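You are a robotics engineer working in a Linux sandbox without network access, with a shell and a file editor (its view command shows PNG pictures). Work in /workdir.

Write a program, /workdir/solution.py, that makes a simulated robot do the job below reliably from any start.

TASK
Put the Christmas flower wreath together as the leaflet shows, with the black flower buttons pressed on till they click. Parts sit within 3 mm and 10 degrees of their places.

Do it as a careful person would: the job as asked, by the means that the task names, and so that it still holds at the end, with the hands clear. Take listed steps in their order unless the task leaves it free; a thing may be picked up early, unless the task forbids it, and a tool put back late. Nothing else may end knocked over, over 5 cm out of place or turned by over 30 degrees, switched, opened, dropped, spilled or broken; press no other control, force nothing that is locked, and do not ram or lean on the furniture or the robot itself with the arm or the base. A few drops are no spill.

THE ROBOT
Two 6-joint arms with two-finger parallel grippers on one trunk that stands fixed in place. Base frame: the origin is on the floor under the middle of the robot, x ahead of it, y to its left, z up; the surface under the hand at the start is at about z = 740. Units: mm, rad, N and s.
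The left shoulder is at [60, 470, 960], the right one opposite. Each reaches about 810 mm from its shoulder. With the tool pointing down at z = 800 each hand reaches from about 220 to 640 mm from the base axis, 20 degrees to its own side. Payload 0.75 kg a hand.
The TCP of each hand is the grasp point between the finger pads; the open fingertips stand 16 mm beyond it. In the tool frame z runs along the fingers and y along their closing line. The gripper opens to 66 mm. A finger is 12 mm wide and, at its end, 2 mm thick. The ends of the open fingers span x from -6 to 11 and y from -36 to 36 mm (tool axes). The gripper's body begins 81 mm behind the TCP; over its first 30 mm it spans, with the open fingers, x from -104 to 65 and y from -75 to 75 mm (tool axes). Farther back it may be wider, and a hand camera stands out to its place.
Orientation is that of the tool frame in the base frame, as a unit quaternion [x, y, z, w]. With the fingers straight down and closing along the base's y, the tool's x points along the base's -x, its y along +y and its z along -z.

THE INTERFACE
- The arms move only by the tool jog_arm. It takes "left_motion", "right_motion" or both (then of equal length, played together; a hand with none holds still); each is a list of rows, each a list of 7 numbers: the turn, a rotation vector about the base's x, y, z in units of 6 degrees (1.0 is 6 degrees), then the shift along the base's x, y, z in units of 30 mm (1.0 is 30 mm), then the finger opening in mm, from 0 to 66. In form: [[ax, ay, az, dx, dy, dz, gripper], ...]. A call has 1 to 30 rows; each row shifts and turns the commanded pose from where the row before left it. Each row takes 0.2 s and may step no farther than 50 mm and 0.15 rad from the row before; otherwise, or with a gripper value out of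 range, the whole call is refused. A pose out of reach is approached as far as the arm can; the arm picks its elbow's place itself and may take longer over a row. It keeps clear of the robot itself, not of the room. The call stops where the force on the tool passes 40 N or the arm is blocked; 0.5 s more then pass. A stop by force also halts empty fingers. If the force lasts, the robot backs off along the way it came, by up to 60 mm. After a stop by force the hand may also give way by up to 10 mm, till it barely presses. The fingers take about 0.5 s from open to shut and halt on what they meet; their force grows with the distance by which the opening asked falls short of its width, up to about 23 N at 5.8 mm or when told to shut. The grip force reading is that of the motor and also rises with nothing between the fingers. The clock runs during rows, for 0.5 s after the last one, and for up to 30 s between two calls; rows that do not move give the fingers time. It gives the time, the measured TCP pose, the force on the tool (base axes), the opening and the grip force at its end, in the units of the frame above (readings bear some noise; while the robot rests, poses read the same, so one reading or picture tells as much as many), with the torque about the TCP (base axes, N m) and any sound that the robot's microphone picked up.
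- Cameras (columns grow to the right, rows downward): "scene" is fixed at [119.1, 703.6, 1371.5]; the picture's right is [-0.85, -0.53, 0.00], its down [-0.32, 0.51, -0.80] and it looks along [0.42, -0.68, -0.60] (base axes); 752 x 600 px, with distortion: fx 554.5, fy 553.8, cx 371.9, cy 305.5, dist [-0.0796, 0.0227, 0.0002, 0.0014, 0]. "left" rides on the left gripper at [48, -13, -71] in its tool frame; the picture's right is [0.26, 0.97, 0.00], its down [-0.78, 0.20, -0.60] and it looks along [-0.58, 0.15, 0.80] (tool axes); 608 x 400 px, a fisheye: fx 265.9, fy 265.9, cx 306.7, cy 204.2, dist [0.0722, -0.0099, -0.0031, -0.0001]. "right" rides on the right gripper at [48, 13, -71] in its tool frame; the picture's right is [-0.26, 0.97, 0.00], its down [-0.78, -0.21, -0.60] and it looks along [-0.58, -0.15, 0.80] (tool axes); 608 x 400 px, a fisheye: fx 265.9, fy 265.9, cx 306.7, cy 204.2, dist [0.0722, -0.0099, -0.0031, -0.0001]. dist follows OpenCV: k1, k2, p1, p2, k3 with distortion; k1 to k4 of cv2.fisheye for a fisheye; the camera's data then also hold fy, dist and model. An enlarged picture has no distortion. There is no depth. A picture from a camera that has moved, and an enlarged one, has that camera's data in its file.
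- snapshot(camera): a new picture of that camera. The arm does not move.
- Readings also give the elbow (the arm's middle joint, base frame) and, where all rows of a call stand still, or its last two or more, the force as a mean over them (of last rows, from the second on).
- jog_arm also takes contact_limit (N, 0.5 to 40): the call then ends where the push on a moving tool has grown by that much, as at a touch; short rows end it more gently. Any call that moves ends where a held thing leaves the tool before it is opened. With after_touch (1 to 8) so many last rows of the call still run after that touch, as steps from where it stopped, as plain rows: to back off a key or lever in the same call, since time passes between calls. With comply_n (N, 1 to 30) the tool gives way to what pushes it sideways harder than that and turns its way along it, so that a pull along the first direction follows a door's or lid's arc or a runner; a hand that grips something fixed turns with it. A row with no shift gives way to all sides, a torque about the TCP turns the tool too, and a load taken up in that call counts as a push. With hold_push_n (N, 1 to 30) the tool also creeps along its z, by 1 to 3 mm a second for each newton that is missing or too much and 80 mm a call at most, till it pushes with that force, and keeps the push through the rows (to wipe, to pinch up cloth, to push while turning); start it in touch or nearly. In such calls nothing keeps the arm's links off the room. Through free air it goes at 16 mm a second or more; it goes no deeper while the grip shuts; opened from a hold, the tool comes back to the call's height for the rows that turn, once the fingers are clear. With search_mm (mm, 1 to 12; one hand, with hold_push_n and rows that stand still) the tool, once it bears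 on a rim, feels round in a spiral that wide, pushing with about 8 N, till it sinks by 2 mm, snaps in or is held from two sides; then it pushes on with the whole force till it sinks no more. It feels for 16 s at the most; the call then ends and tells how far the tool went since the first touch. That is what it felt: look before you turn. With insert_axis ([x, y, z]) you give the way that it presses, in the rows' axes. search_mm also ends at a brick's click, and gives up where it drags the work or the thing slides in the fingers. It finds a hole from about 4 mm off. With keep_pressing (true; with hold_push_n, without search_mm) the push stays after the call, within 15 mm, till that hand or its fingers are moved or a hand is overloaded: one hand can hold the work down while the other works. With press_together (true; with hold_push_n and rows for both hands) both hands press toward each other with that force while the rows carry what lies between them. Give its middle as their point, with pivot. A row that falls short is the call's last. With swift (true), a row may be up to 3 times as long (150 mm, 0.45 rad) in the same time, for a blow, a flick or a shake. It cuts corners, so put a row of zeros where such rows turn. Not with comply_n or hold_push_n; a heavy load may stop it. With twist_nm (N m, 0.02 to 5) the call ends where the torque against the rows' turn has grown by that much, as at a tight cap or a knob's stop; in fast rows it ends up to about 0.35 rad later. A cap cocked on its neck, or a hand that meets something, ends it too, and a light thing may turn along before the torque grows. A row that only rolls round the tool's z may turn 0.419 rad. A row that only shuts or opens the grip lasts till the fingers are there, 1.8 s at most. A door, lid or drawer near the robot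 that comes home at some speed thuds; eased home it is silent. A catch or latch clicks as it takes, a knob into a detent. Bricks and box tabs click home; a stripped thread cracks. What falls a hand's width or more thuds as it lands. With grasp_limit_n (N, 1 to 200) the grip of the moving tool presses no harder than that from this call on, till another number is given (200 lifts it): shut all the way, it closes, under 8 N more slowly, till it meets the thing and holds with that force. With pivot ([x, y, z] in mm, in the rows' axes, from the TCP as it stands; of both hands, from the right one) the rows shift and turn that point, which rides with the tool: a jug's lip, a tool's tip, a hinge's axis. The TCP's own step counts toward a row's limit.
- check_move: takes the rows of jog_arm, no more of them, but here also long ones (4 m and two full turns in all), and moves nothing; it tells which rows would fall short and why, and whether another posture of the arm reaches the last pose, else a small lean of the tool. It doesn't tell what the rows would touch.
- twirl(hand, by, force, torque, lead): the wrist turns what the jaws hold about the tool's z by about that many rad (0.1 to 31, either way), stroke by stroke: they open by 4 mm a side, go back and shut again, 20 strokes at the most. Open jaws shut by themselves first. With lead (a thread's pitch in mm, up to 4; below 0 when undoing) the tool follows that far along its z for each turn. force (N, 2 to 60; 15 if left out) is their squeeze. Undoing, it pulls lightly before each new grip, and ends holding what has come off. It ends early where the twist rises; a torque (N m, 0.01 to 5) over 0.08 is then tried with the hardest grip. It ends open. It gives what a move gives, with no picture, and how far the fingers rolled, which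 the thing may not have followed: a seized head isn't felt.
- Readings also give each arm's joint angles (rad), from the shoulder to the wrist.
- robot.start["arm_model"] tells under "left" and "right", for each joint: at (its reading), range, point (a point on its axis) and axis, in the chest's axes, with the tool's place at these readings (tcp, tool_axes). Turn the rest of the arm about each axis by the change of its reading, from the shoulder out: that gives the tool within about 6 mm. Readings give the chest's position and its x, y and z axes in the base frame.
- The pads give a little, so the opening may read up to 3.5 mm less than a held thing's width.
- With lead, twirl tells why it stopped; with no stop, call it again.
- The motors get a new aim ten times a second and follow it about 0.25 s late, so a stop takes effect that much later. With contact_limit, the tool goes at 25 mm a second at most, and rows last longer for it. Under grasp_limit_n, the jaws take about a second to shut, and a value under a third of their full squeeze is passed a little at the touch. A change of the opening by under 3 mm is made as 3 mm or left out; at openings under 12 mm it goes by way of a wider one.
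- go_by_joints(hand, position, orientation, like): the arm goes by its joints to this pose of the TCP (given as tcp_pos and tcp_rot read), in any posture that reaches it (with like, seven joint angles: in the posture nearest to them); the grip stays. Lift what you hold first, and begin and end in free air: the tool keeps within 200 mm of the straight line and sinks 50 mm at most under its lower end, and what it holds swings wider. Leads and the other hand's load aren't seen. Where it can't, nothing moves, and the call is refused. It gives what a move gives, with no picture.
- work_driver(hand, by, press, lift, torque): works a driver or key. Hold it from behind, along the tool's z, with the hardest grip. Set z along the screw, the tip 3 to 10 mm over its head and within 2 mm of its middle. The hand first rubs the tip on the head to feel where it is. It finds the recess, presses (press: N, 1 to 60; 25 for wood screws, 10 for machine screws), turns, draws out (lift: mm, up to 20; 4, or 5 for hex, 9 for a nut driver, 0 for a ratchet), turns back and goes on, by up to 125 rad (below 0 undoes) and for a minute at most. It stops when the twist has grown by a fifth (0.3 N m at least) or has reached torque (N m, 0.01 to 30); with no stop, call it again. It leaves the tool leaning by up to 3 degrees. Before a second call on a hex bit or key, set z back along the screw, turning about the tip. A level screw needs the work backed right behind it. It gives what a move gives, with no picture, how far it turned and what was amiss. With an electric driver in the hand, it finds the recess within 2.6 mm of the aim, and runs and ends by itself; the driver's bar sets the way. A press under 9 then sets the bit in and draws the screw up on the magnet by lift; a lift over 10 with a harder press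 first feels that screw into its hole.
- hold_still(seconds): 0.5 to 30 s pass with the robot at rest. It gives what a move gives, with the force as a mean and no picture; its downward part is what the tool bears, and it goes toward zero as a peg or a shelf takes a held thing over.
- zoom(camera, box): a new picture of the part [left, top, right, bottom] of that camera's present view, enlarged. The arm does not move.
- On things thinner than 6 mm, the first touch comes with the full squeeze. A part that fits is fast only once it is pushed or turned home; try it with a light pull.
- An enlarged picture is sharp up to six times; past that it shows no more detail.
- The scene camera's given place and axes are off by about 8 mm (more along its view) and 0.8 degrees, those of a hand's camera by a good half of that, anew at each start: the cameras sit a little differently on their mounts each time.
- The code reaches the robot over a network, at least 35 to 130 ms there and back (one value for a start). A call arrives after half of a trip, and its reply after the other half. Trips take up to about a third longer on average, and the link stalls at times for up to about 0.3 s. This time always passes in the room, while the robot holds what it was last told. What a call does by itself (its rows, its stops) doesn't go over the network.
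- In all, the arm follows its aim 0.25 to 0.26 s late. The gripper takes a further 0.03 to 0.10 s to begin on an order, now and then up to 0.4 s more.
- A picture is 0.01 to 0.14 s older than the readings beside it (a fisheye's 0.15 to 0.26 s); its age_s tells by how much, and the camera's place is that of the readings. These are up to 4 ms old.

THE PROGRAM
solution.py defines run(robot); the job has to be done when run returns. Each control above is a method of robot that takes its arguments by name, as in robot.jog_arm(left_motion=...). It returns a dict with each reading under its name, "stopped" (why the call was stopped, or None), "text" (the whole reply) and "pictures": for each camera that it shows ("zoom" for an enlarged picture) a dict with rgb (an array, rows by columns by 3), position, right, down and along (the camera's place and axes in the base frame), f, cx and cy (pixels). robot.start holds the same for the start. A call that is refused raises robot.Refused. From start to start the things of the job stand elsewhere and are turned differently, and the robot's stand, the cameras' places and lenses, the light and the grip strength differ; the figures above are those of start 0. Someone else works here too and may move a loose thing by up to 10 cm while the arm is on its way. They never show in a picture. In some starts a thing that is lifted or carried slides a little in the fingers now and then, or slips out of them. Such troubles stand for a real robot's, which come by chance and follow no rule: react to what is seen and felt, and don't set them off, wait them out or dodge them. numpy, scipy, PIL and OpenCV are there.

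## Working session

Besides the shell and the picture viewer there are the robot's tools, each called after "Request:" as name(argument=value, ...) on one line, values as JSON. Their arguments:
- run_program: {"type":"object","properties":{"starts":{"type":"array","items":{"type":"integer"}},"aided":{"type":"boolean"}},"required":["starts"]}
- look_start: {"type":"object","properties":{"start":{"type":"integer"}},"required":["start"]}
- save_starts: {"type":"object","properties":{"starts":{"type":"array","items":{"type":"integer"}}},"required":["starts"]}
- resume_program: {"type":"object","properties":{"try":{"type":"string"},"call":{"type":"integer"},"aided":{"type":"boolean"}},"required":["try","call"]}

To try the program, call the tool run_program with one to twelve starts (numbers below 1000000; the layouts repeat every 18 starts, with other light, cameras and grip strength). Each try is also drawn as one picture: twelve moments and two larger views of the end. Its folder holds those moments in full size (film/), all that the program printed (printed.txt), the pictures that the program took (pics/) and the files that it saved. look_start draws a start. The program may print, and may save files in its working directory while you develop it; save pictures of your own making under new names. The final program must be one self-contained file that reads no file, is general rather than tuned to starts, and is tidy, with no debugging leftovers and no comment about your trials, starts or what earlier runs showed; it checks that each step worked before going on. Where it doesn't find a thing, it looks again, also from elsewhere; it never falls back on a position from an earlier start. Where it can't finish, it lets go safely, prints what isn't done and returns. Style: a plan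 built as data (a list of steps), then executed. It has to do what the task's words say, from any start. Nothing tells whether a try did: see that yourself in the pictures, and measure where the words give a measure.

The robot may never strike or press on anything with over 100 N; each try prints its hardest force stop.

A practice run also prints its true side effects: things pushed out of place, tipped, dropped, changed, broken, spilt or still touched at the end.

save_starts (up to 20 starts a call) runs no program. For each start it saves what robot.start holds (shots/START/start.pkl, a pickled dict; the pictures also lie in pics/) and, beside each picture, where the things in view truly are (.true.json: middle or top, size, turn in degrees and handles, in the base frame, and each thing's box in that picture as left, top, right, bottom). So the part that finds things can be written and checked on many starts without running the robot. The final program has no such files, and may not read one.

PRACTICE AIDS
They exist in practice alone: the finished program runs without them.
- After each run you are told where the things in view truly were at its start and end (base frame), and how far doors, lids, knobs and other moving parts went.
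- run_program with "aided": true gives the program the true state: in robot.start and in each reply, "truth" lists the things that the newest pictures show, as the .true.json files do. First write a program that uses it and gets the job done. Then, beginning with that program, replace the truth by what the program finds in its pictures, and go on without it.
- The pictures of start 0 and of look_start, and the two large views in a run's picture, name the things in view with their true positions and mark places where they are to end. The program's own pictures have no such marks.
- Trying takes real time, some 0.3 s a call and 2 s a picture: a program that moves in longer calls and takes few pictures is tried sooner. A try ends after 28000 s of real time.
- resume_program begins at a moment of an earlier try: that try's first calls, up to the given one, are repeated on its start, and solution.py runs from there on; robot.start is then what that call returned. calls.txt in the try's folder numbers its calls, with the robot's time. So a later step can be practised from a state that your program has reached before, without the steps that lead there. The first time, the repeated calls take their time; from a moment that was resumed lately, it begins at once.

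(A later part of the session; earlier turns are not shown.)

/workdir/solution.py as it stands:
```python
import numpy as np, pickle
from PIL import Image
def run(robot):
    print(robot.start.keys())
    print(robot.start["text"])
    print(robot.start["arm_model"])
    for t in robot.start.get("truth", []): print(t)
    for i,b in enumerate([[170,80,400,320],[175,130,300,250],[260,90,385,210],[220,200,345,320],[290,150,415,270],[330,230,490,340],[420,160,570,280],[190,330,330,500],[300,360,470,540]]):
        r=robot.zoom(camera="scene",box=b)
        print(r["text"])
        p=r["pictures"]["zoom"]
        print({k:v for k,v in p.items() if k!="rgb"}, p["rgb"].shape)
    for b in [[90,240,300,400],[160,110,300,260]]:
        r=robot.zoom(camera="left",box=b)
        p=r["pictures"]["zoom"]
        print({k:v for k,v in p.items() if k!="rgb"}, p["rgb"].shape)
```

```bash
mkdir -p /workdir/dev; cd /workdir; cat > dev/xlib.py <<'EOF'
import numpy as np, pickle, time, cv2
from scipy.spatial.transform import Rotation as Rot
R0=np.diag([-1.,1,-1])
def rz(d): return Rot.from_euler('z',d,degrees=True).as_matrix()
def ry(d): return Rot.from_euler('y',d,degrees=True).as_matrix()
def rx(d): return Rot.from_euler('x',d,degrees=True).as_matrix()
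class X:
    def __init__(s,robot):
        s.r=robot; s.last=robot.start; s.cmd={}; s.g={}; s.log=[]
        for h in ('left','right'):
            s.cmd[h]=s.pose(h); s.g[h]=66.
    def pose(s,h):
        return np.array(s.last[h+'_tcp_pos'],float), Rot.from_quat(s.last[h+'_tcp_rot']).as_matrix()
    def jog(s,h,rows,**k):
        s.last=s.r.jog_arm(**{h+'_motion':[[float(x) for x in r] for r in rows]},**k)
        s.log.append(('jog',h,rows,k,{a:b for a,b in s.last.items() if a not in('pictures',)}))
        return s.last
    def go(s,h,p,R=None,g=None,step=30.,wait=0,**k):
        p0,Rc=s.cmd[h]; p=np.array(p,float)
        if R is None: R=Rc
        if g is not None: s.g[h]=g
        rv=Rot.from_matrix(R@Rc.T).as_rotvec()
        n=int(max(1,np.ceil(np.linalg.norm(p-p0)/step),np.ceil(np.linalg.norm(rv)/0.13)))
        rows=[list(np.degrees(rv)/6/n)+list((p-p0)/30/n)+[s.g[h]]]*n+[[0]*6+[s.g[h]]]*wait
        for i in range(0,len(rows),30): s.jog(h,rows[i:i+30],**k)
        s.cmd[h]=(p,R)
        q,Q=s.pose(h)
        print(h,'t',s.last['time_s'],'cmd',p.round(1),'err',(q-p).round(1),'rot',np.degrees(Rot.from_matrix(Q@R.T).as_rotvec()).round(1),'F',s.last[h+'_wrist_force'],'gap',s.last[h+'_finger_gap'],s.last['stopped'])
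    def pic(s,cam,box=None,tag=''):
        r=s.r.snapshot(camera=cam) if box is None else s.r.zoom(camera=cam,box=[float(b) for b in box])
        p=r['pictures']['zoom' if box is not None else cam]
        p={k:p[k] for k in p}
        s.log.append(('pic',cam,tag,p,{a:b for a,b in s.last.items() if a not in('pictures',)}))
        return p
    def save(s):
        pickle.dump(s.log,open('log.pkl','wb'))
EOF
cat > dev/e1.py <<'EOF'
def run(robot):
    x=X(robot)
    t=time.time()
    x.go('left',[420,260,880],R0)
    print(time.time()-t, x.last['text'], x.last['pictures'].keys(), type(x.last['pictures']))
    for i in range(3):
        t=time.time(); x.go('left',[420,260,880],R0); print(time.time()-t)
    t=time.time(); x.pic('left',tag='a'); print('snap',time.time()-t)
    t=time.time(); x.pic('left',[150,50,450,350],tag='a'); print('zoom',time.time()-t)
    for ax in range(3):
        p=np.array([420,260,880.])
        for d in list(range(1,9))+list(range(7,-9,-1))+list(range(-7,1)):
            q=p.copy(); q[ax]+=d*1.5
            x.go('left',q)
    x.save()
EOF
cat dev/xlib.py dev/e1.py > solution.py
```

```text
(no output)
```

Request:
run_program(starts=[0], aided=true)

```text
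start 0: the program ran to its end; ended at 82 s after 102 calls; force stops 0; side effects: none; picture: runs/003_start0/film.png
truly, at the start (base frame, mm): wreath ring middle [527.0, -50.0, 759.0], turned -88.0 degrees; wooden leaf pair middle [363.0, 386.0, 760.0], turned -171.0 degrees; pink wooden flower middle [541.0, 350.0, 760.0], turned 99.0 degrees; holly collar middle [369.0, -314.0, 761.0], turned 131.0 degrees; red battery candle middle [535.0, -248.0, 794.0], turned 101.0 degrees; wooden leaf pair middle [373.0, 323.0, 760.0], turned -171.0 degrees; orange wooden flower middle [455.0, 402.0, 760.0], turned 124.0 degrees; holly collar middle [388.0, -412.0, 761.0], turned 131.0 degrees; red battery candle middle [545.0, -303.0, 794.0], turned 101.0 degrees; wooden leaf pair middle [383.0, 260.0, 760.0], turned -171.0 degrees; teal wooden flower middle [475.0, 275.0, 760.0], turned 149.0 degrees; holly collar middle [458.0, -297.0, 761.0], turned 131.0 degrees; red battery candle middle [556.0, -358.0, 794.0], turned 101.0 degrees; wooden leaf pair middle [393.0, 196.0, 760.0], turned -171.0 degrees; yellow wooden flower middle [559.0, 222.0, 760.0], turned 174.0 degrees; holly collar middle [476.0, -395.0, 761.0], turned 131.0 degrees
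truly, at the end (base frame, mm): wreath ring middle [527.0, -50.0, 759.0], turned -88.0 degrees; wooden leaf pair middle [363.0, 386.0, 760.0], turned -171.0 degrees; pink wooden flower middle [541.0, 350.0, 760.0], turned 99.0 degrees; holly collar middle [369.0, -314.0, 761.0], turned 131.0 degrees; red battery candle middle [535.0, -248.0, 794.0], turned 101.0 degrees; wooden leaf pair middle [373.0, 323.0, 760.0], turned -171.0 degrees; orange wooden flower middle [455.0, 402.0, 760.0], turned 124.0 degrees; holly collar middle [388.0, -412.0, 761.0], turned 131.0 degrees; red battery candle middle [545.0, -303.0, 794.0], turned 101.0 degrees; wooden leaf pair middle [383.0, 260.0, 760.0], turned -171.0 degrees; teal wooden flower middle [475.0, 275.0, 760.0], turned 149.0 degrees; holly collar middle [458.0, -297.0, 761.0], turned 131.0 degrees; red battery candle middle [556.0, -358.0, 794.0], turned 101.0 degrees; wooden leaf pair middle [393.0, 196.0, 760.0], turned -171.0 degrees; yellow wooden flower middle [559.0, 222.0, 760.0], turned 174.0 degrees; holly collar middle [476.0, -395.0, 761.0], turned 131.0 degrees
60. 889.] err [-5.7  2.9 -3.9] rot [0.1 1.5 0.1] F [3.7, -2.1, -2.1] gap 66.0 None
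left t 64.8 cmd [420.  260.  887.5] err [-5.   2.5 -2.4] rot [0.  1.3 0.1] F [6.2, -4.0, -1.2] gap 66.0 None
left t 65.6 cmd [420. 260. 886.] err [-4.5  2.3 -0.9] rot [-0.1  1.1  0.1] F [3.6, -2.5, -0.7] gap 66.0 None
left t 66.5 cmd [420.  260.  884.5] err [-3.8  2.1  0.8] rot [-0.2  1.   0.1] F [3.5, -2.6, -0.4] gap 66.0 None
left t 67.3 cmd [420. 260. 883.] err [-3.   1.6  2.1] rot [-0.3  0.7  0.1] F [7.2, -4.6, 1.6] gap 66.0 None
left t 68.1 cmd [420.  260.  881.5] err [-2.2  0.9  3.7] rot [-0.5  0.3  0.1] F [8.4, -5.9, 2.1] gap 66.0 None
left t 68.9 cmd [420. 260. 880.] err [-2.2  1.2  4.2] rot [-0.6  0.3  0.1] F [7.4, -4.2, 1.5] gap 66.0 None
left t 69.7 cmd [420.  260.  878.5] err [-1.7  0.9  5.5] rot [-0.7  0.1  0.1] F [6.1, -3.5, 3.3] gap 66.0 None
left t 70.5 cmd [420. 260. 877.] err [-1.8  1.   6.8] rot [-0.7  0.1  0.1] F [4.9, -3.5, 2.6] gap 66.0 None
left t 71.3 cmd [420.  260.  875.5] err [-0.9  0.9  7.9] rot [-0.8 -0.1  0.1] F [6.1, -3.7, 4.4] gap 66.0 None
left t 72.1 cmd [420. 260. 874.] err [-1.3  0.8  8.6] rot [-0.8 -0.1  0.1] F [4.2, -2.6, 4.7] gap 66.0 None
left t 72.9 cmd [420.  260.  872.5] err [-1.8  1.   9.3] rot [-0.8 -0.1  0.1] F [4.3, -2.9, 4.6] gap 66.0 None
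left t 73.7 cmd [420. 260. 871.] err [-1.3  0.8 10.6] rot [-0.9 -0.3  0.1] F [2.8, -1.6, 4.7] gap 66.0 None
left t 74.5 cmd [420.  260.  869.5] err [-0.9  0.7 11.3] rot [-1.  -0.5  0.1] F [3.1, -2.1, 6.4] gap 66.0 None
left t 75.2 cmd [420. 260. 868.] err [-0.5  0.7 11.5] rot [-1.  -0.5  0.1] F [2.2, -3.1, 5.4] gap 66.0 None
left t 76.0 cmd [420.  260.  869.5] err [-0.6  0.8  9.8] rot [-1.  -0.5  0.1] F [-0.7, -0.8, 3.4] gap 66.0 None
left t 76.8 cmd [420. 260. 871.] err [-0.7  0.9  8.1] rot [-1.  -0.5  0.1] F [-0.7, -0.6, 1.2] gap 66.0 None
left t 77.6 cmd [420.  260.  872.5] err [-1.6  1.6  6.5] rot [-0.8 -0.2  0.1] F [-2.1, 0.3, 0.7] gap 66.0 None
left t 78.4 cmd [420. 260. 874.] err [-2.4  2.1  4.8] rot [-0.7  0.1  0.1] F [-1.5, -0.2, -0.1] gap 66.0 None
left t 79.2 cmd [420.  260.  875.5] err [-3.1  2.4  3.5] rot [-0.6  0.3  0.1] F [-3.5, 1.7, -2.1] gap 66.0 None
left t 80.0 cmd [420. 260. 877.] err [-3.5  2.6  2.1] rot [-0.6  0.3  0.1] F [-4.7, 1.6, -2.0] gap 66.0 None
left t 80.8 cmd [420.  260.  878.5] err [-4.5  3.1  0.7] rot [-0.3  0.7  0.1] F [-7.6, 4.3, -3.7] gap 66.0 None
left t 81.6 cmd [420. 260. 880.] err [-4.8  3.3 -0.6] rot [-0.3  0.8  0.1] F [-4.8, 2.9, -3.6] gap 66.0 None
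```

```bash
cd /workdir; ls runs/002_start0 runs/002_start0/pics; cat runs/002_start0/printed.txt; head runs/002_start0/calls.txt
```

```text
ls: cannot access 'runs/002_start0': No such file or directory
ls: cannot access 'runs/002_start0/pics': No such file or directory
cat: runs/002_start0/printed.txt: No such file or directory
head: cannot open 'runs/002_start0/calls.txt' for reading: No such file or directory
```

```bash
cd /workdir; ls runs runs/003_start0 runs/003_start0/pics; cat runs/003_start0/printed.txt; head -c 1500 runs/003_start0/calls.txt
```

```text
runs:
001_start0
003_start0

runs/003_start0:
calls.txt
film
film.png
log.pkl
pics
printed.txt
solution.py

runs/003_start0/pics:
000_left.json
000_left.png
000_right.json
000_right.png
000_scene.json
000_scene.png
006_left.json
006_left.png
007_zoom.json
007_zoom.png
left t 2.8 cmd [420. 260. 880.] err [-0.7 -0.9 12.2] rot [-0.8 -0.6  0.1] F [2.2, -2.3, 5.3] gap 66.0 None
1.4795897006988525 time_s: 2.8
left_tcp_pos: [419.3, 259.1, 892.2]
left_tcp_rot: [-0.001, 1.0, -0.007, 0.005]
left_wrist_force: [2.2, -2.3, 5.3]
left_moment: [0.24, 0.24, -0.01]
left_finger_gap: 66.0
left_gripper_force: 0.1
left_joint angles: [0.527, 0.304, 0.0, 1.74, 0.007, 1.084, 0.524]
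left_elbow: [187.0, 396.0, 1228.0]
right_tcp_pos: [435.1, -341.6, 993.1]
right_tcp_rot: [-0.002, 1.0, -0.003, -0.006]
right_wrist_force: [0.5, -0.9, 0.8]
right_moment: [0.07, 0.05, 0.02]
right_finger_gap: 66.0
right_gripper_force: 0.1
right_joint angles: [0.33, 0.152, 0.0, 1.602, -0.002, 1.401, 0.326]
right_elbow: [159.2, -435.7, 1248.0]
left joints allow a turn about the tool's z of: [3.491, -2.443]
chest position: [-0.1, 0.1, 960.0]
chest axes: [[1.0, 0.0, 0.0], [0.0, 1.0, 0.0], [0.0, 0.0, 1.0]] dict_keys([]) <class 'dict'>
left t 3.6 cmd [420. 260. 880.] err [-0.8 -0.4 11.4] rot [-0.8 -0.5  0.1] F [3.6, -2.5, 5.2] gap 66.0 None
0.43546557426452637
left t 4.4 cmd [420. 260. 880.] err [-0.9 -0.2 11.1] rot [-0.7 -0.5  0.1] F [1.2, -2.2, 5.7] gap 66.0 None
0.4176173210144043
left t 5.2 cmd [420. 260. 880.] err [-1.  -0.1 10.9] rot [-0.7 -0.5  0.1] F [2.4, -2.4, 5.1] gap 66.0 None
0.4303781986236572
snap 0.9863684177398682
zoom 0.6834228038787842
left t 6.2 cmd [421.5 260.  880. ] err [-2.1  0.6  9.6] rot [-0.7 -0.3  0. ] F [-1.5, 0.0, 4.3] gap 66.0 None
left t 6.9 cmd [423. 260. 880.] err [-3.7  1.2  8. ] rot [-0.7 -0.1  0. ] F [-5.1, 2.4, 1.6] gap 66.0 None
left t 7.7 cmd [424.5 260.  880. ] err [-4.9  2.2  6.6] rot [-0.6  0.1  0. ] F [-11.1, 5.5, 0.6] gap 66.0 None
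left t 8.5 cmd [426. 260. 880.] err [-6.1  2.5  5.7] rot [-0.5  0.2  0. ] F [-13.1, 6.5, 0.4] gap 66.0 None
left t 9.3 cmd [427.5 260.  880. ] err [-5.7  2.6  5.9] rot [-0.6  0.1  0. ] F [-12.6, 6.8, -0.5] gap 66.0 None
left t 10.1 cmd [429. 260. 880.] err [-5.5  2.9  5.8] rot [-0.7  0.   0. ] F [-13.7, 5.3, -2.1] gap 66.0 None
left t 10.9 cmd [430.5 260.  880. ] err [-5.4  2.1  5.9] rot [-0.7  0.   0. ] F [-13.1, 7.5, -1.3] gap 66.0 None
left t 11.7 cmd [432. 260. 880.] err [-5.4  1.8  5.8] rot [-0.7  0.   0. ] F [-13.5, 6.2, -0.9] gap 66.0 None
left t 12.5 cmd [430.5 260.  880. ] err [-3.6  1.7  5.8] rot [-0.7  0.   0. ] F [-8.4, 4.5, -0.3] gap 66.0 None
left t 13.3 cmd [429. 260. 880.] err [-2.1  1.7  5.8] rot [-0.7  0.   0. ] F [-1.6, 1.1, 1.6] gap 66.0 None
left t 14.1 cmd [427.5 260.  880. ] err [-0.7  1.7  5.7] rot [-0.7  0.   0.1] F [5.4, -2.9, 3.2] gap 66.0 None
left t 14.8 cmd [426. 260. 880.] err [-1.5  3.3  3.3] rot [-0.5  0.5  0. ] F [8.3, -4.5, 1.5] gap 66.0 None
left t 15.6 cmd [424.5 260.  880. ] err [-1.   3.5  2.6] rot [-0.5  0.6  0. ] F [10.5, -3.9, 1.6] gap 66.0 None
left t 16.4 cmd [423. 260. 880.] err [-1.8  3.3  0.8] rot [-0.2  0.7  0. ] F [9.6, -4.9, 1.5] gap 66.0 None
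left t 17.2 cmd [421.5 260.  880. ] err [-1.6  3.4 -0.8] rot [-0.2  0.9  0. ] F [11.9, -5.1, 0.5] gap 66.0 None
left t 18.0 cmd [420. 260. 880.] err [-2.5  3.6 -2.4] rot [0.  1.1 0. ] F [12.9, -6.1, -1.0] gap 66.0 None
left t 18.8 cmd [418.5 260.  880. ] err [-1.4  3.6 -2.9] rot [0.  1.1 0. ] F [11.6, -6.4, -0.7] gap 66.0 None
left t 19.6 cmd [417. 260. 880.] err [-2.9  3.6 -4.9] rot [0.1 1.4 0. ] F [14.4, -6.9, -2.9] gap 66.0 None
left t 20.4 cmd [415.5 260.  880. ] err [-3.1  3.8 -4.7] rot [0.1 1.4 0. ] F [13.9, -7.3, -2.2] gap 66.0 None
left t 21.2 cmd [414. 260. 880.] err [-3.1  3.6 -4.3] rot [0.1 1.4 0. ] F [13.7, -7.9, -1.5] gap 66.0 None
left t 22.0 cmd [412.5 260.  880. ] err [-1.8  3.6 -4.3] rot [0.1 1.4 0. ] F [14.1, -7.3, -2.0] gap 66.0 None
left t 22.8 cmd [411. 260. 880.] err [-2.   3.7 -3.7] rot [0.1 1.4 0. ] F [13.5, -8.4, -1.9] gap 66.0 None
left t 23.6 cmd [409.5 260.  880. ] err [-1.9  3.7 -4.1] rot [0.1 1.4 0. ] F [14.6, -8.0, -1.8] gap 66.0 None
left t 24.3 cmd [408. 260. 880.] err [-2.   3.8 -5. ] rot [0.2 1.4 0. ] F [14.6, -7.0, -1.7] gap 66.0 None
left t 25.1 cmd [409.5 260.  880. ] err [-3.5  3.7 -5. ] rot [0.1 1.4 0. ] F [11.6, -6.8, -2.4] gap 66.0 None
left t 25.9 cmd [411. 260. 880.] err [-5.1  3.7 -4.9] rot [0.1 1.4 0. ] F [3.0, -2.6, -4.2] gap 66.0 None
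left t 26.7 cmd [412.5 260.  880. ] err [-6.4  3.7 -4.7] rot [0.1 1.3 0. ] F [-2.7, 1.2, -4.4] gap 66.0 None
left t 27.5 cmd [414. 260. 880.] err [-6.6  2.7 -3. ] rot [-0.1  1.1  0. ] F [-6.5, 2.9, -5.3] gap 66.0 None
left t 28.3 cmd [415.5 260.  880. ] err [-6.3  2.9 -1.4] rot [-0.1  0.9  0. ] F [-6.5, 4.1, -4.5] gap 66.0 None
left t 29.1 cmd [417. 260. 880.] err [-5.9  2.3 -0.1] rot [-0.3  0.7  0. ] F [-8.8, 4.4, -3.8] gap 66.0 None
left t 29.9 cmd [418.5 260.  880. ] err [-6.   2.7  1.5] rot [-0.5  0.6  0. ] F [-9.5, 3.2, -3.0] gap 66.0 None
left t 30.7 cmd [420. 260. 880.] err [-5.1  1.6  3.6] rot [-0.5  0.3  0.1] F [-10.9, 5.9, -3.5] gap 66.0 None
left t 31.5 cmd [420.  261.5 880. ] err [-4.7  0.7  4. ] rot [-0.5  0.3  0.1] F [-7.4, 2.9, -0.8] gap 66.0 None
left t 32.3 cmd [420. 263. 880.] err [-3.6  0.9  4. ] rot [-0.5  0.3  0.1] F [-0.2, -1.2, 0.2] gap 66.0 None
left t 33.1 cmd [420.  264.5 880. ] err [-2.9  0.3  4.1] rot [-0.5  0.3  0. ] F [2.0, -2.6, 1.0] gap 66.0 None
left t 33.9 cmd [420. 266. 880.] err [-2.4  0.5  3.9] rot [-0.5  0.3  0.1] F [5.8, -4.1, 1.4] gap 66.0 None
left t 34.7 cmd [420.  267.5 880. ] err [-2.4  0.   3.5] rot [-0.5  0.3  0. ] F [7.6, -5.0, 1.6] gap 66.0 None
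left t 35.5 cmd [420. 269. 880.] err [-2.1  0.4  2.7] rot [-0.3  0.5  0. ] F [8.9, -4.8, 1.6] gap 66.0 None
left t 36.3 cmd [420.  270.5 880. ] err [-2.3  0.3  2.1] rot [-0.3  0.6  0. ] F [6.2, -4.0, 1.3] gap 66.0 None
left t 37.1 cmd [420. 272. 880.] err [-2.7  0.8  1.3] rot [-0.3  0.7  0. ] F [9.9, -6.6, 0.7] gap 66.0 None
left t 37.9 cmd [420.  270.5 880. ] err [-2.8  2.4  1.2] rot [-0.3  0.7  0. ] F [4.3, -2.2, -0.5] gap 66.0 None
left t 38.7 cmd [420. 269. 880.] err [-2.8  3.9  1.2] rot [-0.3  0.7  0. ] F [1.3, 0.0, -1.1] gap 66.0 None
left t 39.5 cmd [420.  267.5 880. ] err [-3.1  4.5  1.2] rot [-0.3  0.7  0. ] F [-0.1, 0.9, -1.5] gap 66.0 None
left t 40.3 cmd [420. 266. 880.] err [-3.6  4.7  1.4] rot [-0.3  0.7  0. ] F [-4.4, 3.1, -1.8] gap 66.0 None
left t 41.1 cmd [420.  264.5 880. ] err [-4.2  4.9  1.5] rot [-0.3  0.7  0. ] F [-4.0, 4.0, -2.5] gap 66.0 None
left t 41.9 cmd [420. 263. 880.] err [-4.7  4.5  1.7] rot [-0.3  0.6  0.1] F [-8.5, 5.0, -3.3] gap 66.0 None
left t 42.6 cmd [420.  261.5 880. ] err [-4.8  5.3  1.8] rot [-0.3  0.6  0.1] F [-7.9, 5.4, -2.7] gap 66.0 None
left t 43.5 cmd [420. 260. 880.] err [-4.2  5.3  2.9] rot [-0.5  0.5  0.1] F [-9.9, 6.6, -2.5] gap 66.0 None
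left t 44.2 cmd [420.  258.5 880. ] err [-3.4  4.9  4.2] rot [-0.6  0.2  0.1] F [-10.5, 7.3, -2.0] gap 66.0 None
left t 45.0 cmd [420. 257. 880.] err [-3.   5.3  5.3] rot [-0.7  0.1  0.1] F [-12.6, 7.1, -1.3] gap 66.0 None
left t 45.8 cmd [420.  255.5 880. ] err [-3.2  5.1  5.4] rot [-0.7  0.1  0.1] F [-11.5, 8.2, -1.2] gap 66.0 None
left t 46.6 cmd [420. 254. 880.] err [-3.4  4.8  5.4] rot [-0.7  0.   0.1] F [-12.2, 9.2, -0.4] gap 66.0 None
left t 47.4 cmd [420.  252.5 880. ] err [-2.9  4.7  5.5] rot [-0.7  0.   0.1] F [-13.3, 8.6, -1.2] gap 66.0 None
left t 48.2 cmd [420. 251. 880.] err [-2.9  4.9  5.5] rot [-0.7  0.   0.1] F [-11.7, 7.8, -0.9] gap 66.0 None
left t 49.0 cmd [420.  249.5 880. ] err [-3.4  5.1  5.7] rot [-0.7  0.   0.1] F [-12.0, 7.7, -2.2] gap 66.0 None
left t 49.8 cmd [420. 248. 880.] err [-3.8  4.6  5.7] rot [-0.7  0.   0.1] F [-12.4, 7.6, -1.5] gap 66.0 None
left t 50.6 cmd [420.  249.5 880. ] err [-3.7  2.9  5.8] rot [-0.7  0.   0.1] F [-8.6, 4.3, -0.1] gap 66.0 None
left t 51.4 cmd [420. 251. 880.] err [-3.6  1.4  5.8] rot [-0.7  0.   0.1] F [-3.8, 1.3, 0.8] gap 66.0 None
left t 52.2 cmd [420.  252.5 880. ] err [-2.9  0.7  5.7] rot [-0.7  0.   0.1] F [-2.2, -0.1, 1.5] gap 66.0 None
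left t 53.0 cmd [420. 254. 880.] err [-2.4  0.5  5.6] rot [-0.7  0.   0.1] F [2.4, -2.0, 1.9] gap 66.0 None
left t 53.8 cmd [420.  255.5 880. ] err [-2.5  0.2  4.9] rot [-0.6  0.1  0.1] F [6.2, -5.0, 2.3] gap 66.0 None
left t 54.5 cmd [420. 257. 880.] err [-2.9  0.8  3.9] rot [-0.5  0.3  0.1] F [7.5, -5.0, 2.3] gap 66.0 None
left t 55.3 cmd [420.  258.5 880. ] err [-2.6  0.7  4. ] rot [-0.5  0.3  0.1] F [7.0, -4.7, 2.4] gap 66.0 None
left t 56.1 cmd [420. 260. 880.] err [-2.   0.3  3.7] rot [-0.5  0.3  0.1] F [7.3, -5.8, 1.8] gap 66.0 None
left t 56.9 cmd [420.  260.  881.5] err [-2.1  0.5  2.1] rot [-0.5  0.3  0.1] F [3.2, -2.7, -0.5] gap 66.0 None
left t 57.7 cmd [420. 260. 883.] err [-2.2  0.6  0.5] rot [-0.5  0.3  0.1] F [2.7, -2.7, -1.4] gap 66.0 None
left t 58.5 cmd [420.  260.  884.5] err [-3.2  0.8 -1.1] rot [-0.3  0.7  0.1] F [2.2, -2.1, -2.7] gap 66.0 None
left t 59.3 cmd [420. 260. 886.] err [-4.2  1.8 -2.4] rot [-0.2  0.9  0.1] F [1.6, -0.8, -4.1] gap 66.0 None
left t 60.1 cmd [420.  260.  887.5] err [-4.7  2.2 -3.7] rot [-0.1  1.1  0.1] F [0.6, -1.2, -4.8] gap 66.0 None
left t 60.9 cmd [420. 260. 889.] err [-5.   2.4 -4.9] rot [0.  1.1 0.1] F [0.0, -1.5, -6.4] gap 66.0 None
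left t 61.7 cmd [420.  260.  890.5] err [-5.8  2.8 -6.1] rot [0.1 1.5 0.1] F [-0.7, -1.2, -7.0] gap 66.0 None
left t 62.5 cmd [420. 260. 892.] err [-6.3  3.2 -7.3] rot [0.2 1.6 0.1] F [-2.1, 0.3, -7.0] gap 66.0 None
left t 63.3 cmd [420.  260.  890.5] err [-6.2  3.1 -5.5] rot [0.2 1.6 0.1] F [2.7, -0.9, -5.0] gap 66.0 None
left t 64.1 cmd [420. 260. 889.] err [-5.7  2.9 -3.9] rot [0.1 1.5 0.1] F [3.7, -2.1, -2.1] gap 66.0 None
left t 64.8 cmd [420.  260.  887.5] err [-5.   2.5 -2.4] rot [0.  1.3 0.1] F [6.2, -4.0, -1.2] gap 66.0 None
left t 65.6 cmd [420. 260. 886.] err [-4.5  2.3 -0.9] rot [-0.1  1.1  0.1] F [3.6, -2.5, -0.7] gap 66.0 None
left t 66.5 cmd [420.  260.  884.5] err [-3.8  2.1  0.8] rot [-0.2  1.   0.1] F [3.5, -2.6, -0.4] gap 66.0 None
left t 67.3 cmd [420. 260. 883.] err [-3.   1.6  2.1] rot [-0.3  0.7  0.1] F [7.2, -4.6, 1.6] gap 66.0 None
left t 68.1 cmd [420.  260.  881.5] err [-2.2  0.9  3.7] rot [-0.5  0.3  0.1] F [8.4, -5.9, 2.1] gap 66.0 None
left t 68.9 cmd [420. 260. 880.] err [-2.2  1.2  4.2] rot [-0.6  0.3  0.1] F [7.4, -4.2, 1.5] gap 66.0 None
left t 69.7 cmd [420.  260.  878.5] err [-1.7  0.9  5.5] rot [-0.7  0.1  0.1] F [6.1, -3.5, 3.3] gap 66.0 None
left t 70.5 cmd [420. 260. 877.] err [-1.8  1.   6.8] rot [-0.7  0.1  0.1] F [4.9, -3.5, 2.6] gap 66.0 None
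left t 71.3 cmd [420.  260.  875.5] err [-0.9  0.9  7.9] rot [-0.8 -0.1  0.1] F [6.1, -3.7, 4.4] gap 66.0 None
left t 72.1 cmd [420. 260. 874.] err [-1.3  0.8  8.6] rot [-0.8 -0.1  0.1] F [4.2, -2.6, 4.7] gap 66.0 None
left t 72.9 cmd [420.  260.  872.5] err [-1.8  1.   9.3] rot [-0.8 -0.1  0.1] F [4.3, -2.9, 4.6] gap 66.0 None
left t 73.7 cmd [420. 260. 871.] err [-1.3  0.8 10.6] rot [-0.9 -0.3  0.1] F [2.8, -1.6, 4.7] gap 66.0 None
left t 74.5 cmd [420.  260.  869.5] err [-0.9  0.7 11.3] rot [-1.  -0.5  0.1] F [3.1, -2.1, 6.4] gap 66.0 None
left t 75.2 cmd [420. 260. 868.] err [-0.5  0.7 11.5] rot [-1.  -0.5  0.1] F [2.2, -3.1, 5.4] gap 66.0 None
left t 76.0 cmd [420.  260.  869.5] err [-0.6  0.8  9.8] rot [-1.  -0.5  0.1] F [-0.7, -0.8, 3.4] gap 66.0 None
left t 76.8 cmd [420. 260. 871.] err [-0.7  0.9  8.1] rot [-1.  -0.5  0.1] F [-0.7, -0.6, 1.2] gap 66.0 None
left t 77.6 cmd [420.  260.  872.5] err [-1.6  1.6  6.5] rot [-0.8 -0.2  0.1] F [-2.1, 0.3, 0.7] gap 66.0 None
left t 78.4 cmd [420. 260. 874.] err [-2.4  2.1  4.8] rot [-0.7  0.1  0.1] F [-1.5, -0.2, -0.1] gap 66.0 None
left t 79.2 cmd [420.  260.  875.5] err [-3.1  2.4  3.5] rot [-0.6  0.3  0.1] F [-3.5, 1.7, -2.1] gap 66.0 None
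left t 80.0 cmd [420. 260. 877.] err [-3.5  2.6  2.1] rot [-0.6  0.3  0.1] F [-4.7, 1.6, -2.0] gap 66.0 None
left t 80.8 cmd [420.  260.  878.5] err [-4.5  3.1  0.7] rot [-0.3  0.7  0.1] F [-7.6, 4.3, -3.7] gap 66.0 None
left t 81.6 cmd [420. 260. 880.] err [-4.8  3.3 -0.6] rot [-0.3  0.8  0.1] F [-4.8, 2.9, -3.6] gap 66.0 None
1 2.8 s jog_arm
2 3.6 s jog_arm
3 4.4 s jog_arm
4 5.2 s jog_arm
5 5.2 s snapshot
6 5.3 s zoom
7 6.2 s jog_arm
8 6.9 s jog_arm
9 7.7 s jog_arm
10 8.5 s jog_arm
11 9.3 s jog_arm
12 10.1 s jog_arm
13 10.9 s jog_arm
14 11.7 s jog_arm
15 12.5 s jog_arm
16 13.3 s jog_arm
17 14.1 s jog_arm
18 14.8 s jog_arm
19 15.6 s jog_arm
20 16.4 s jog_arm
21 17.2 s jog_arm
22 18.0 s jog_arm
23 18.8 s jog_arm
24 19.6 s jog_arm
25 20.4 s jog_arm
26 21.2 s jog_arm
27 22.0 s jog_arm
28 22.8 s jog_arm
29 23.6 s jog_arm
30 24.3 s jog_arm
31 25.1 s jog_arm
32 25.9 s jog_arm
33 26.7 s jog_arm
34 27.5 s jog_arm
35 28.3 s jog_arm
36 29.1 s jog_arm
37 29.9 s jog_arm
38 30.7 s jog_arm
39 31.5 s jog_arm
40 32.3 s jog_arm
41 33.1 s jog_arm
42 33.9 s jog_arm
43 34.7 s jog_arm
44 35.5 s jog_arm
45 36.3 s jog_arm
46 37.1 s jog_arm
47 37.9 s jog_arm
48 38.7 s jog_arm
49 39.5 s jog_arm
50 40.3 s jog_arm
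51 41.1 s jog_arm
52 41.9 s jog_arm
53 42.6 s jog_arm
54 43.5 s jog_arm
55 44.2 s jog_arm
56 45.0 s jog_arm
57 45.8 s jog_arm
58 46.6 s jog_arm
59 47.4 s jog_arm
60 48.2 s jog_arm
61 49.0 s jog_arm
62 49.8 s jog_arm
63 50.6 s jog_arm
64 51.4 s jog_arm
65 52.2 s jog_arm
66 53.0 s jog_arm
67 53.8 s jog_arm
68 54.5 s jog_arm
69 55.3 s jog_arm
70 56.1 s jog_arm
71 56.9 s jog_arm
72 57.7 s jog_arm
73 58.5 s jog_arm
74 59.3 s jog_arm
75 60.1 s jog_arm
76 60.9 s jog_arm
77 61.7 s jog_arm
78 62.5 s jog_arm
79 63.3 s jog_arm
80 64.1 s jog_arm
81 64.8 s jog_arm
82 65.6 s jog_arm
83 66.5 s jog_arm
84 67.3 s jog_arm
85 68.1 s 
```

```bash
cd /workdir; cat > dev/kin.py <<'EOF'
import numpy as np
from scipy.spatial.transform import Rotation as Rot
class Kin:
    def __init__(s,m,chest):
        J=[0,1,3,4,5,6]
        s.at=np.array(m['at'])[J]; s.pt=np.array(m['point'])[J]+chest; s.ax=np.array(m['axis'])[J]; s.ax/=np.linalg.norm(s.ax,axis=1)[:,None]
        s.p=np.array(m['tcp'])+chest; s.R=Rot.from_matrix(np.array(m['tool_axes']).T).as_matrix()
    def fk(s,q):
        R=np.eye(3); t=np.zeros(3); A=[];P=[]
        for a,c,d in zip(s.ax,s.pt,q-s.at):
            A.append(R@a); P.append(R@c+t)
            r=Rot.from_rotvec(a*d).as_matrix()
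            t=t+R@(c-r@c); R=R@r
        p=R@s.p+t
        A=np.array(A);P=np.array(P)
        return p,R@s.R,np.vstack([np.cross(A,p-P).T,A.T])
    def ik(s,p,R,q):
        q=np.array(q,float)
        for i in range(30):
            a,B,J=s.fk(q)
            e=np.r_[p-a,Rot.from_matrix(R@B.T).as_rotvec()]
            d=np.linalg.solve(J,e); d*=min(1,0.4/(np.abs(d).max()+1e-12)); q+=d
            if np.abs(d).max()<1e-7: break
        return q
EOF
cat > /tmp/a.py <<'EOF'
import sys; sys.path.insert(0,'dev')
from kin import *
import pickle
np.set_printoptions(precision=1,suppress=True,linewidth=200)
st=pickle.load(open('shots/0/start.pkl','rb'))
K=Kin(st['arm_model']['left'],np.array([0,0,960.]))
log=pickle.load(open('runs/003_start0/log.pkl','rb'))
p=np.array(st['left_tcp_pos']);R=Rot.from_quat(st['left_tcp_rot']).as_matrix()
J=[0,1,3,4,5,6]
out=[]
for e in log:
    if e[0]!='jog': continue
    for r in e[2]:
        p=p+np.array(r[3:6])*30; R=Rot.from_rotvec(np.radians(r[:3])*6).as_matrix()@R
    d=e[4]; q=np.array(d['left_joint angles'])[J]
    qm=K.ik(np.array(d['left_tcp_pos']),Rot.from_quat(d['left_tcp_rot']).as_matrix(),q)
    qc=K.ik(p,R,q)
    out.append((qc,qm,q))
qc,qm,q=[np.array(x)*1000 for x in zip(*out)]
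print((qm-q).std(0),(qm-q).mean(0))
import matplotlib; matplotlib.use('Agg'); import matplotlib.pyplot as plt
f,a=plt.subplots(6,1,figsize=(14,14))
for j in range(6): a[j].plot(qc[:,j],'.-');a[j].plot(qm[:,j],'.-');a[j].plot(q[:,j],'.')
plt.savefig('pics/a.png')
EOF
python3 /tmp/a.py; pip list 2>/dev/null
```

```text
[0.7 0.7 0.9 0.9 1.  1.4] [-0.1  0.1 -0.2  0.3  0.3  0.1]Traceback (most recent call last):
  File "/tmp/a.py", line 21, in <module>
    import matplotlib; matplotlib.use('Agg'); import matplotlib.pyplot as plt
    ^^^^^^^^^^^^^^^^^
ModuleNotFoundError: No module named 'matplotlib'
```

View /workdir/runs/003_start0/pics/007_zoom.png

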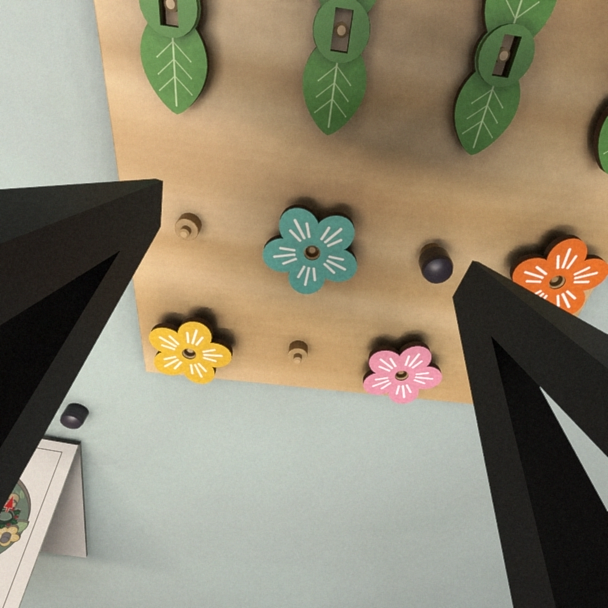

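```bash
cd /workdir; cat > dev/plt.py <<'EOF'
import numpy as np, cv2
COL=[(200,0,0),(0,0,220),(0,150,0),(200,0,200),(0,150,200),(0,0,0)]
def panel(series,w=1200,h=200,title='',line=True):
    im=np.full((h,w,3),255,np.uint8)
    S=[(np.arange(len(s)),np.asarray(s,float)) if not isinstance(s,tuple) else (np.asarray(s[0],float),np.asarray(s[1],float)) for s in series]
    x0=min(s[0].min() for s in S);x1=max(s[0].max() for s in S);y0=min(np.nanmin(s[1]) for s in S);y1=max(np.nanmax(s[1]) for s in S)
    if y1==y0:y1+=1
    for k in range(5):
        y=int(h-10-(h-20)*k/4); cv2.line(im,(50,y),(w,y),(220,220,220)); cv2.putText(im,'%.4g'%(y0+(y1-y0)*k/4),(0,y+4),0,0.4,(0,0,0))
    for i,(x,y) in enumerate(S):
        P=np.c_[55+(x-x0)/(x1-x0+1e-9)*(w-65),h-10-(y-y0)/(y1-y0)*(h-20)]
        P=P[np.isfinite(P).all(1)].astype(np.int32)
        if line: cv2.polylines(im,[P],False,COL[i%6],1,cv2.LINE_AA)
        for p in P: cv2.circle(im,tuple(int(v) for v in p),2,COL[i%6],-1)
    cv2.putText(im,title+' x %.4g..%.4g'%(x0,x1),(60,15),0,0.5,(0,0,0))
    return im
def save(fn,panels): cv2.imwrite(fn,np.vstack(panels))
def tile(ims,cols,size=None):
    ims=[np.ascontiguousarray(i if i.ndim==3 else np.dstack([i]*3)) for i in ims]
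    if size: ims=[cv2.resize(i,(size,int(round(size*i.shape[0]/i.shape[1]))),interpolation=cv2.INTER_AREA) for i in ims]
    H=max(i.shape[0] for i in ims);W=max(i.shape[1] for i in ims)
    rows=(len(ims)+cols-1)//cols
    out=np.zeros((rows*H,cols*W,3),np.uint8)
    for k,i in enumerate(ims): out[k//cols*H:k//cols*H+i.shape[0],k%cols*W:k%cols*W+i.shape[1]]=i
    return out
EOF
sed -i '/import matplotlib/,$d' /tmp/a.py; cat >> /tmp/a.py <<'EOF'
import plt
plt.save('pics/a.png',[plt.panel([qc[:,j],qm[:,j]],title=f'j{j}') for j in range(6)])
print((qc-qm).min(0),(qc-qm).max(0))
EOF
python3 /tmp/a.py
```

```text
[0.7 0.7 0.9 0.9 1.  1.4] [-0.1  0.1 -0.2  0.3  0.3  0.1]
[  0.6 -10.8 -26.2 -14.  -14.3   2.4] [12.9 30.5  1.8 -7.2  1.8 18. ]
```

View /workdir/pics/a.png

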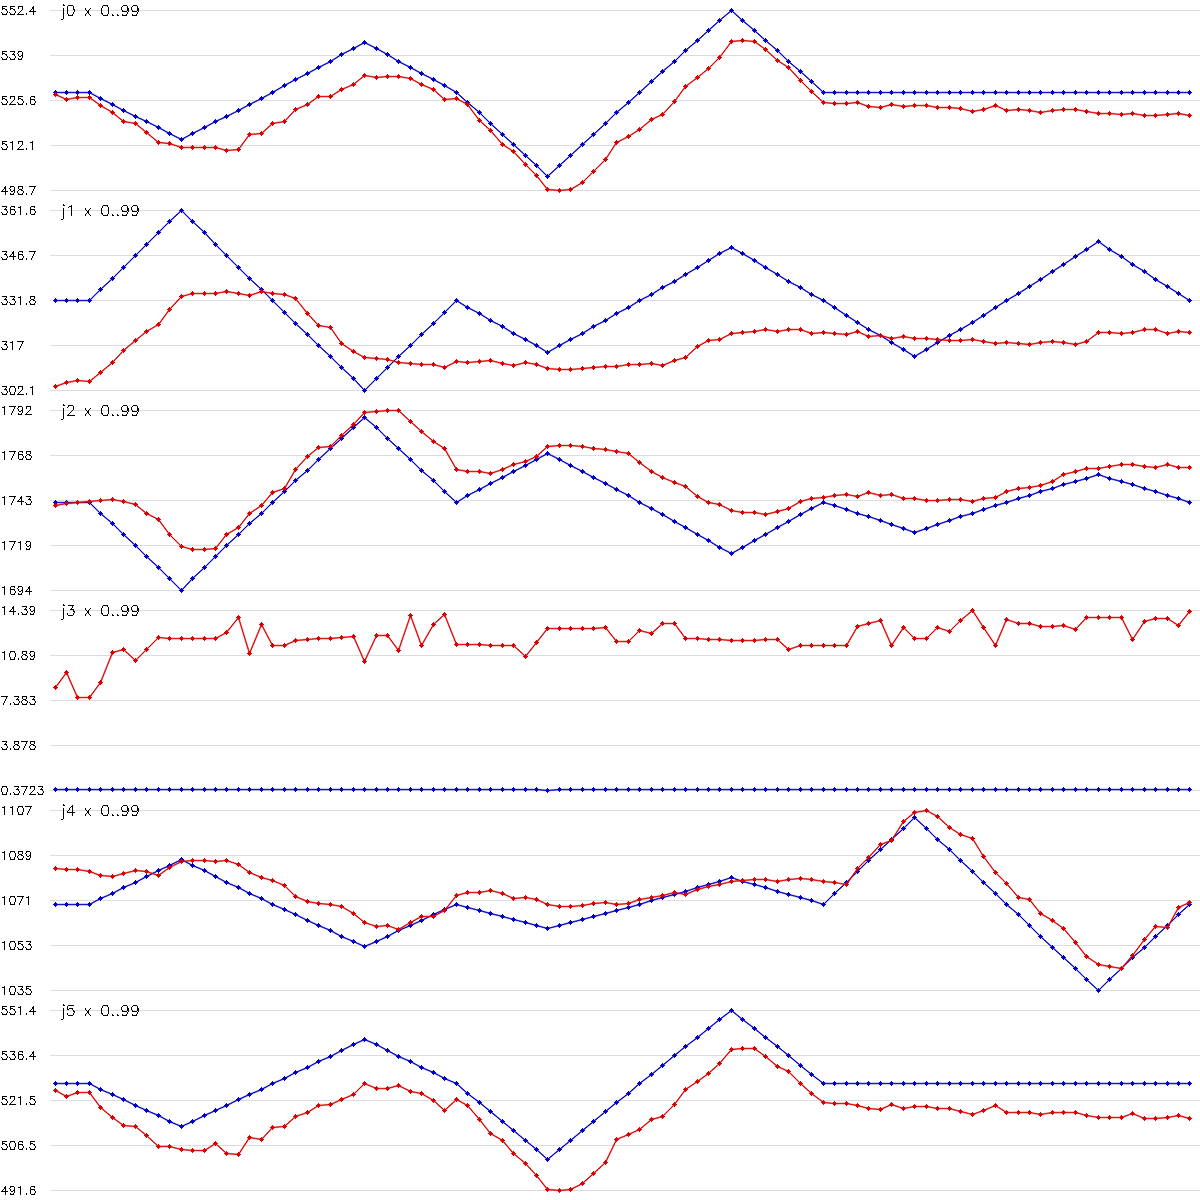

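```bash
cd /workdir; cat >> dev/xlib.py <<'EOF'
CAMP={'left':np.array([48,-13,-71.]),'right':np.array([48,13,-71.])}
def proj(p,P):
    P=np.atleast_2d(P)-np.array(p['position'])
    c=np.c_[P@p['right'],P@p['down'],P@p['along']]
    if p.get('model')=='fisheye':
        r=np.hypot(c[:,0],c[:,1]); th=np.arctan2(r,c[:,2]); k=p['dist']
        d=th*(1+k[0]*th**2+k[1]*th**4+k[2]*th**6+k[3]*th**8)/np.maximum(r,1e-9)
        return np.c_[p['cx']+p['f']*c[:,0]*d,p['cy']+p['f']*c[:,1]*d]
    x=c[:,:2]/c[:,2:]
    if p.get('model')=='radial':
        k=p['dist']; r2=(x**2).sum(1,keepdims=True); x=x*(1+k[0]*r2+k[1]*r2**2)
    return x*p['f']+[p['cx'],p['cy']]
def ray(p,uv):
    uv=np.atleast_2d(uv).astype(float)
    x=(uv-[p['cx'],p['cy']])/p['f']
    if p.get('model')=='fisheye':
        x=cv2.fisheye.undistortPoints(x[None],np.eye(3),np.array(p['dist']))[0]
    if p.get('model')=='radial':
        x=cv2.undistortPoints(x[:,None],np.eye(3),np.array(p['dist']))[:,0]
    return x[:,:1]*p['right']+x[:,1:]*p['down']+np.array(p['along'])
def onz(p,uv,z):
    d=ray(p,uv); o=np.array(p['position']); return o+d*((z-o[2])/d[:,2:])
def look(x,h,target,dist,elev,yaw,pitch,rad,tag):
    "camera at dist from the target, elev degrees off vertical"
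    R=rz(yaw)@ry(pitch)@R0
    back=rz(yaw)@np.array([-np.sin(np.radians(elev)),0,np.cos(np.radians(elev))])
    p=np.array(target)+back*dist-R@CAMP[h]
    x.go(h,p,R,wait=1)
    s=x.pic(h,tag=tag+'_full')
    uv=proj(s,target)[0]
    for r in rad:
        w=r/dist*266
        x.pic(h,[max(0,uv[0]-w),max(0,uv[1]-w),min(608,uv[0]+w),min(400,uv[1]+w)],tag=tag)
EOF
cat > /tmp/b.py <<'EOF'
import sys; sys.path.insert(0,'dev')
from xlib import *
st=pickle.load(open('shots/0/start.pkl','rb'))
p=st['pictures']['scene']
print(onz(p,[[268,314],[403,241],[193,287]],740))
print(onz(p,[[283,322],[454,388],[211,459],[305,437]],748))
print(onz(p,[[387,251],[449,270],[418,308],[352,288]],767))
print(onz(p,[[425,252],[447,290],[376,303],[358,260]],777))
print(onz(p,[[465,308]],748))
EOF
python3 /tmp/b.py
```

```text
[[ 709.1907374   118.79400189  740.        ]
 [ 626.03103216 -244.41659997  740.        ]
 [ 894.45247678  131.12466916  740.        ]]
[[663.4066512  129.87411262 748.        ]
 [332.2053947  117.54176543 748.        ]
 [557.24557605 418.46677207 748.        ]
 [470.87406775 317.9159486  748.        ]]
[[ 612.64511517 -150.72217537  767.        ]
 [ 472.22667107 -153.91992256  767.        ]
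 [ 466.0696457   -12.1613284   767.        ]
 [ 601.03892356   -1.45802636  767.        ]]
[[ 536.73860384 -174.19524156  777.        ]
 [ 440.58118467  -77.01705253  777.        ]
 [ 531.03894849   26.26026478  777.        ]
 [ 636.19612927  -76.65244944  777.        ]]
[[402.8174776  -80.69699449 748.        ]]
```

```bash
cd /workdir; cat >> /tmp/b.py <<'EOF'
a,b=onz(p,[[268,314],[403,241]],740); u=(b-a)/np.linalg.norm(b-a); print(np.linalg.norm(b-a))
for px,c in (([180,161],a),([330,94],b)):
    d=ray(p,px)[0]; o=np.array(p['position']); t=((c-o)@u)/(d@u); v=o+t*d-c; print(v,np.linalg.norm(v),np.degrees(np.arctan2(np.hypot(*v[:2]),v[2])))
EOF
python3 /tmp/b.py | tail -3
cat > dev/e2.py <<'EOF'
def run(robot):
    x=X(robot)
    x.go('left',[420,260,900],R0)
    L=[383,260,764]
    look(x,'left',L,150,0,9,-25,[45],'leaf')
    look(x,'left',L,135,35,99,0,[45,20],'leaf')
    look(x,'left',L,150,62,-81,20,[45,20],'leaf')
    F=[475,275,764]
    look(x,'left',F,160,30,0,0,[32],'flower')
    look(x,'left',F,150,0,0,-25,[32],'flower')
    look(x,'left',F,150,62,0,20,[32],'flower')
    B=[465,338,765]
    look(x,'left',B,150,65,0,22,[22],'button')
    look(x,'left',B,140,20,0,-10,[22],'button')
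    x.go('left',[480,200,900],R0)
    C=np.array([538,-50,752.])
    look(x,'left',C,330,15,-60,-15,[140],'ring')
    look(x,'left',C+[0,96,10],160,0,-90,-25,[70,22],'peg')
    look(x,'left',C+[0,96,10],150,62,-90,20,[22],'peg')
    look(x,'left',C+[-96,0,10],160,10,-90,-15,[70,22],'peg')
    look(x,'left',C+[-96,0,10],160,62,-90,20,[22],'peg')
    look(x,'left',C+[-68,68,10],160,60,-90,20,[22],'cup')
    look(x,'left',C+[-68,68,10],150,5,-90,-20,[22],'cup')
    x.go('left',[400,250,950],R0)
    x.go('right',[400,-300,940],R0)
    K=[388,-412,766]
    look(x,'right',K,150,0,180-90,-25,[36],'collar')
    look(x,'right',K,150,62,90,20,[36],'collar')
    x.go('right',[400,-300,940],R0)
    look(x,'right',[535,-248,794],210,60,0,20,[55],'candle')
    x.pic('right',[250,130,360,240],tag='candle')
    x.go('right',[400,-300,940],R0)
    x.go('right',[500,-130,920],rz(-12)@ry(-20)@R0,wait=1)
    x.go('right',[520,-130,900],rz(-12)@ry(20)@R0,wait=1)
    x.pic('right',tag='leaflet')
    x.save()
EOF
python3 - <<'EOF'
import sys; sys.path.insert(0,'/workdir/dev')
from xlib import *
print(ry(25)@R0)
EOF
```

```text
372.60901475277524
[224.95161859 -51.50430686 233.54791384] 328.32994439894895 44.657520106039506
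[221.13874755 -50.63132235 277.80176424] 358.6637655074551 39.23606522560139
[[-0.90630779  0.         -0.42261826]
 [ 0.          1.          0.        ]
 [ 0.42261826  0.         -0.90630779]]
```

```bash
cd /workdir; cat > dev/e2.py <<'EOF'
def run(robot):
    x=X(robot)
    x.go('left',[420,260,900],R0)
    L=[383,260,764]
    look(x,'left',L,150,0,9,25,[45],'leaf')
    look(x,'left',L,150,30,99,5,[45,20],'leaf')
    look(x,'left',L,200,62,99,-20,[45,22],'leaf')
    F=[475,275,764]
    look(x,'left',F,160,30,0,0,[34],'flower')
    look(x,'left',F,150,0,0,25,[34],'flower')
    look(x,'left',F,200,62,0,-20,[34],'flower')
    B=[465,338,765]
    look(x,'left',B,200,65,0,-22,[30],'button')
    look(x,'left',B,150,10,0,20,[26],'button')
    x.go('left',[480,200,900],R0)
    C=np.array([538,-50,752.])
    look(x,'left',C,300,15,-60,15,[140],'ring')
    look(x,'left',C+[0,96,10],160,0,-90,25,[70,26],'peg')
    look(x,'left',C+[0,96,10],200,62,-90,-20,[30],'peg')
    look(x,'left',C+[-96,0,10],160,10,-90,15,[70,26],'peg')
    look(x,'left',C+[-96,0,10],200,62,-90,-20,[30],'peg')
    look(x,'left',C+[-68,68,10],200,60,-90,-20,[30],'cup')
    look(x,'left',C+[-68,68,10],150,5,-90,20,[26],'cup')
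    x.go('left',[400,250,950],R0)
    x.go('right',[400,-300,940],R0)
    K=[388,-412,766]
    look(x,'right',K,150,0,90,25,[40],'collar')
    x.go('right',[380,-400,900],R0)
    look(x,'right',[458,-297,766],200,62,0,-20,[40],'collar')
    look(x,'right',[535,-248,794],210,60,0,-20,[60],'candle')
    x.go('right',[400,-300,940],R0)
    x.go('right',[500,-150,940],R0)
    look(x,'right',[685,-186,796],220,48,-12,-13,[75],'leaflet')
    look(x,'right',[740,-100,860],250,48,-12,-13,[160],'leaflet')
    x.pic('right',[190,120,300,230],tag='leaflet')
    x.pic('right',[260,120,370,230],tag='leaflet')
    x.save()
EOF
cat dev/xlib.py dev/e2.py > solution.py
```

```text
(no output)
```

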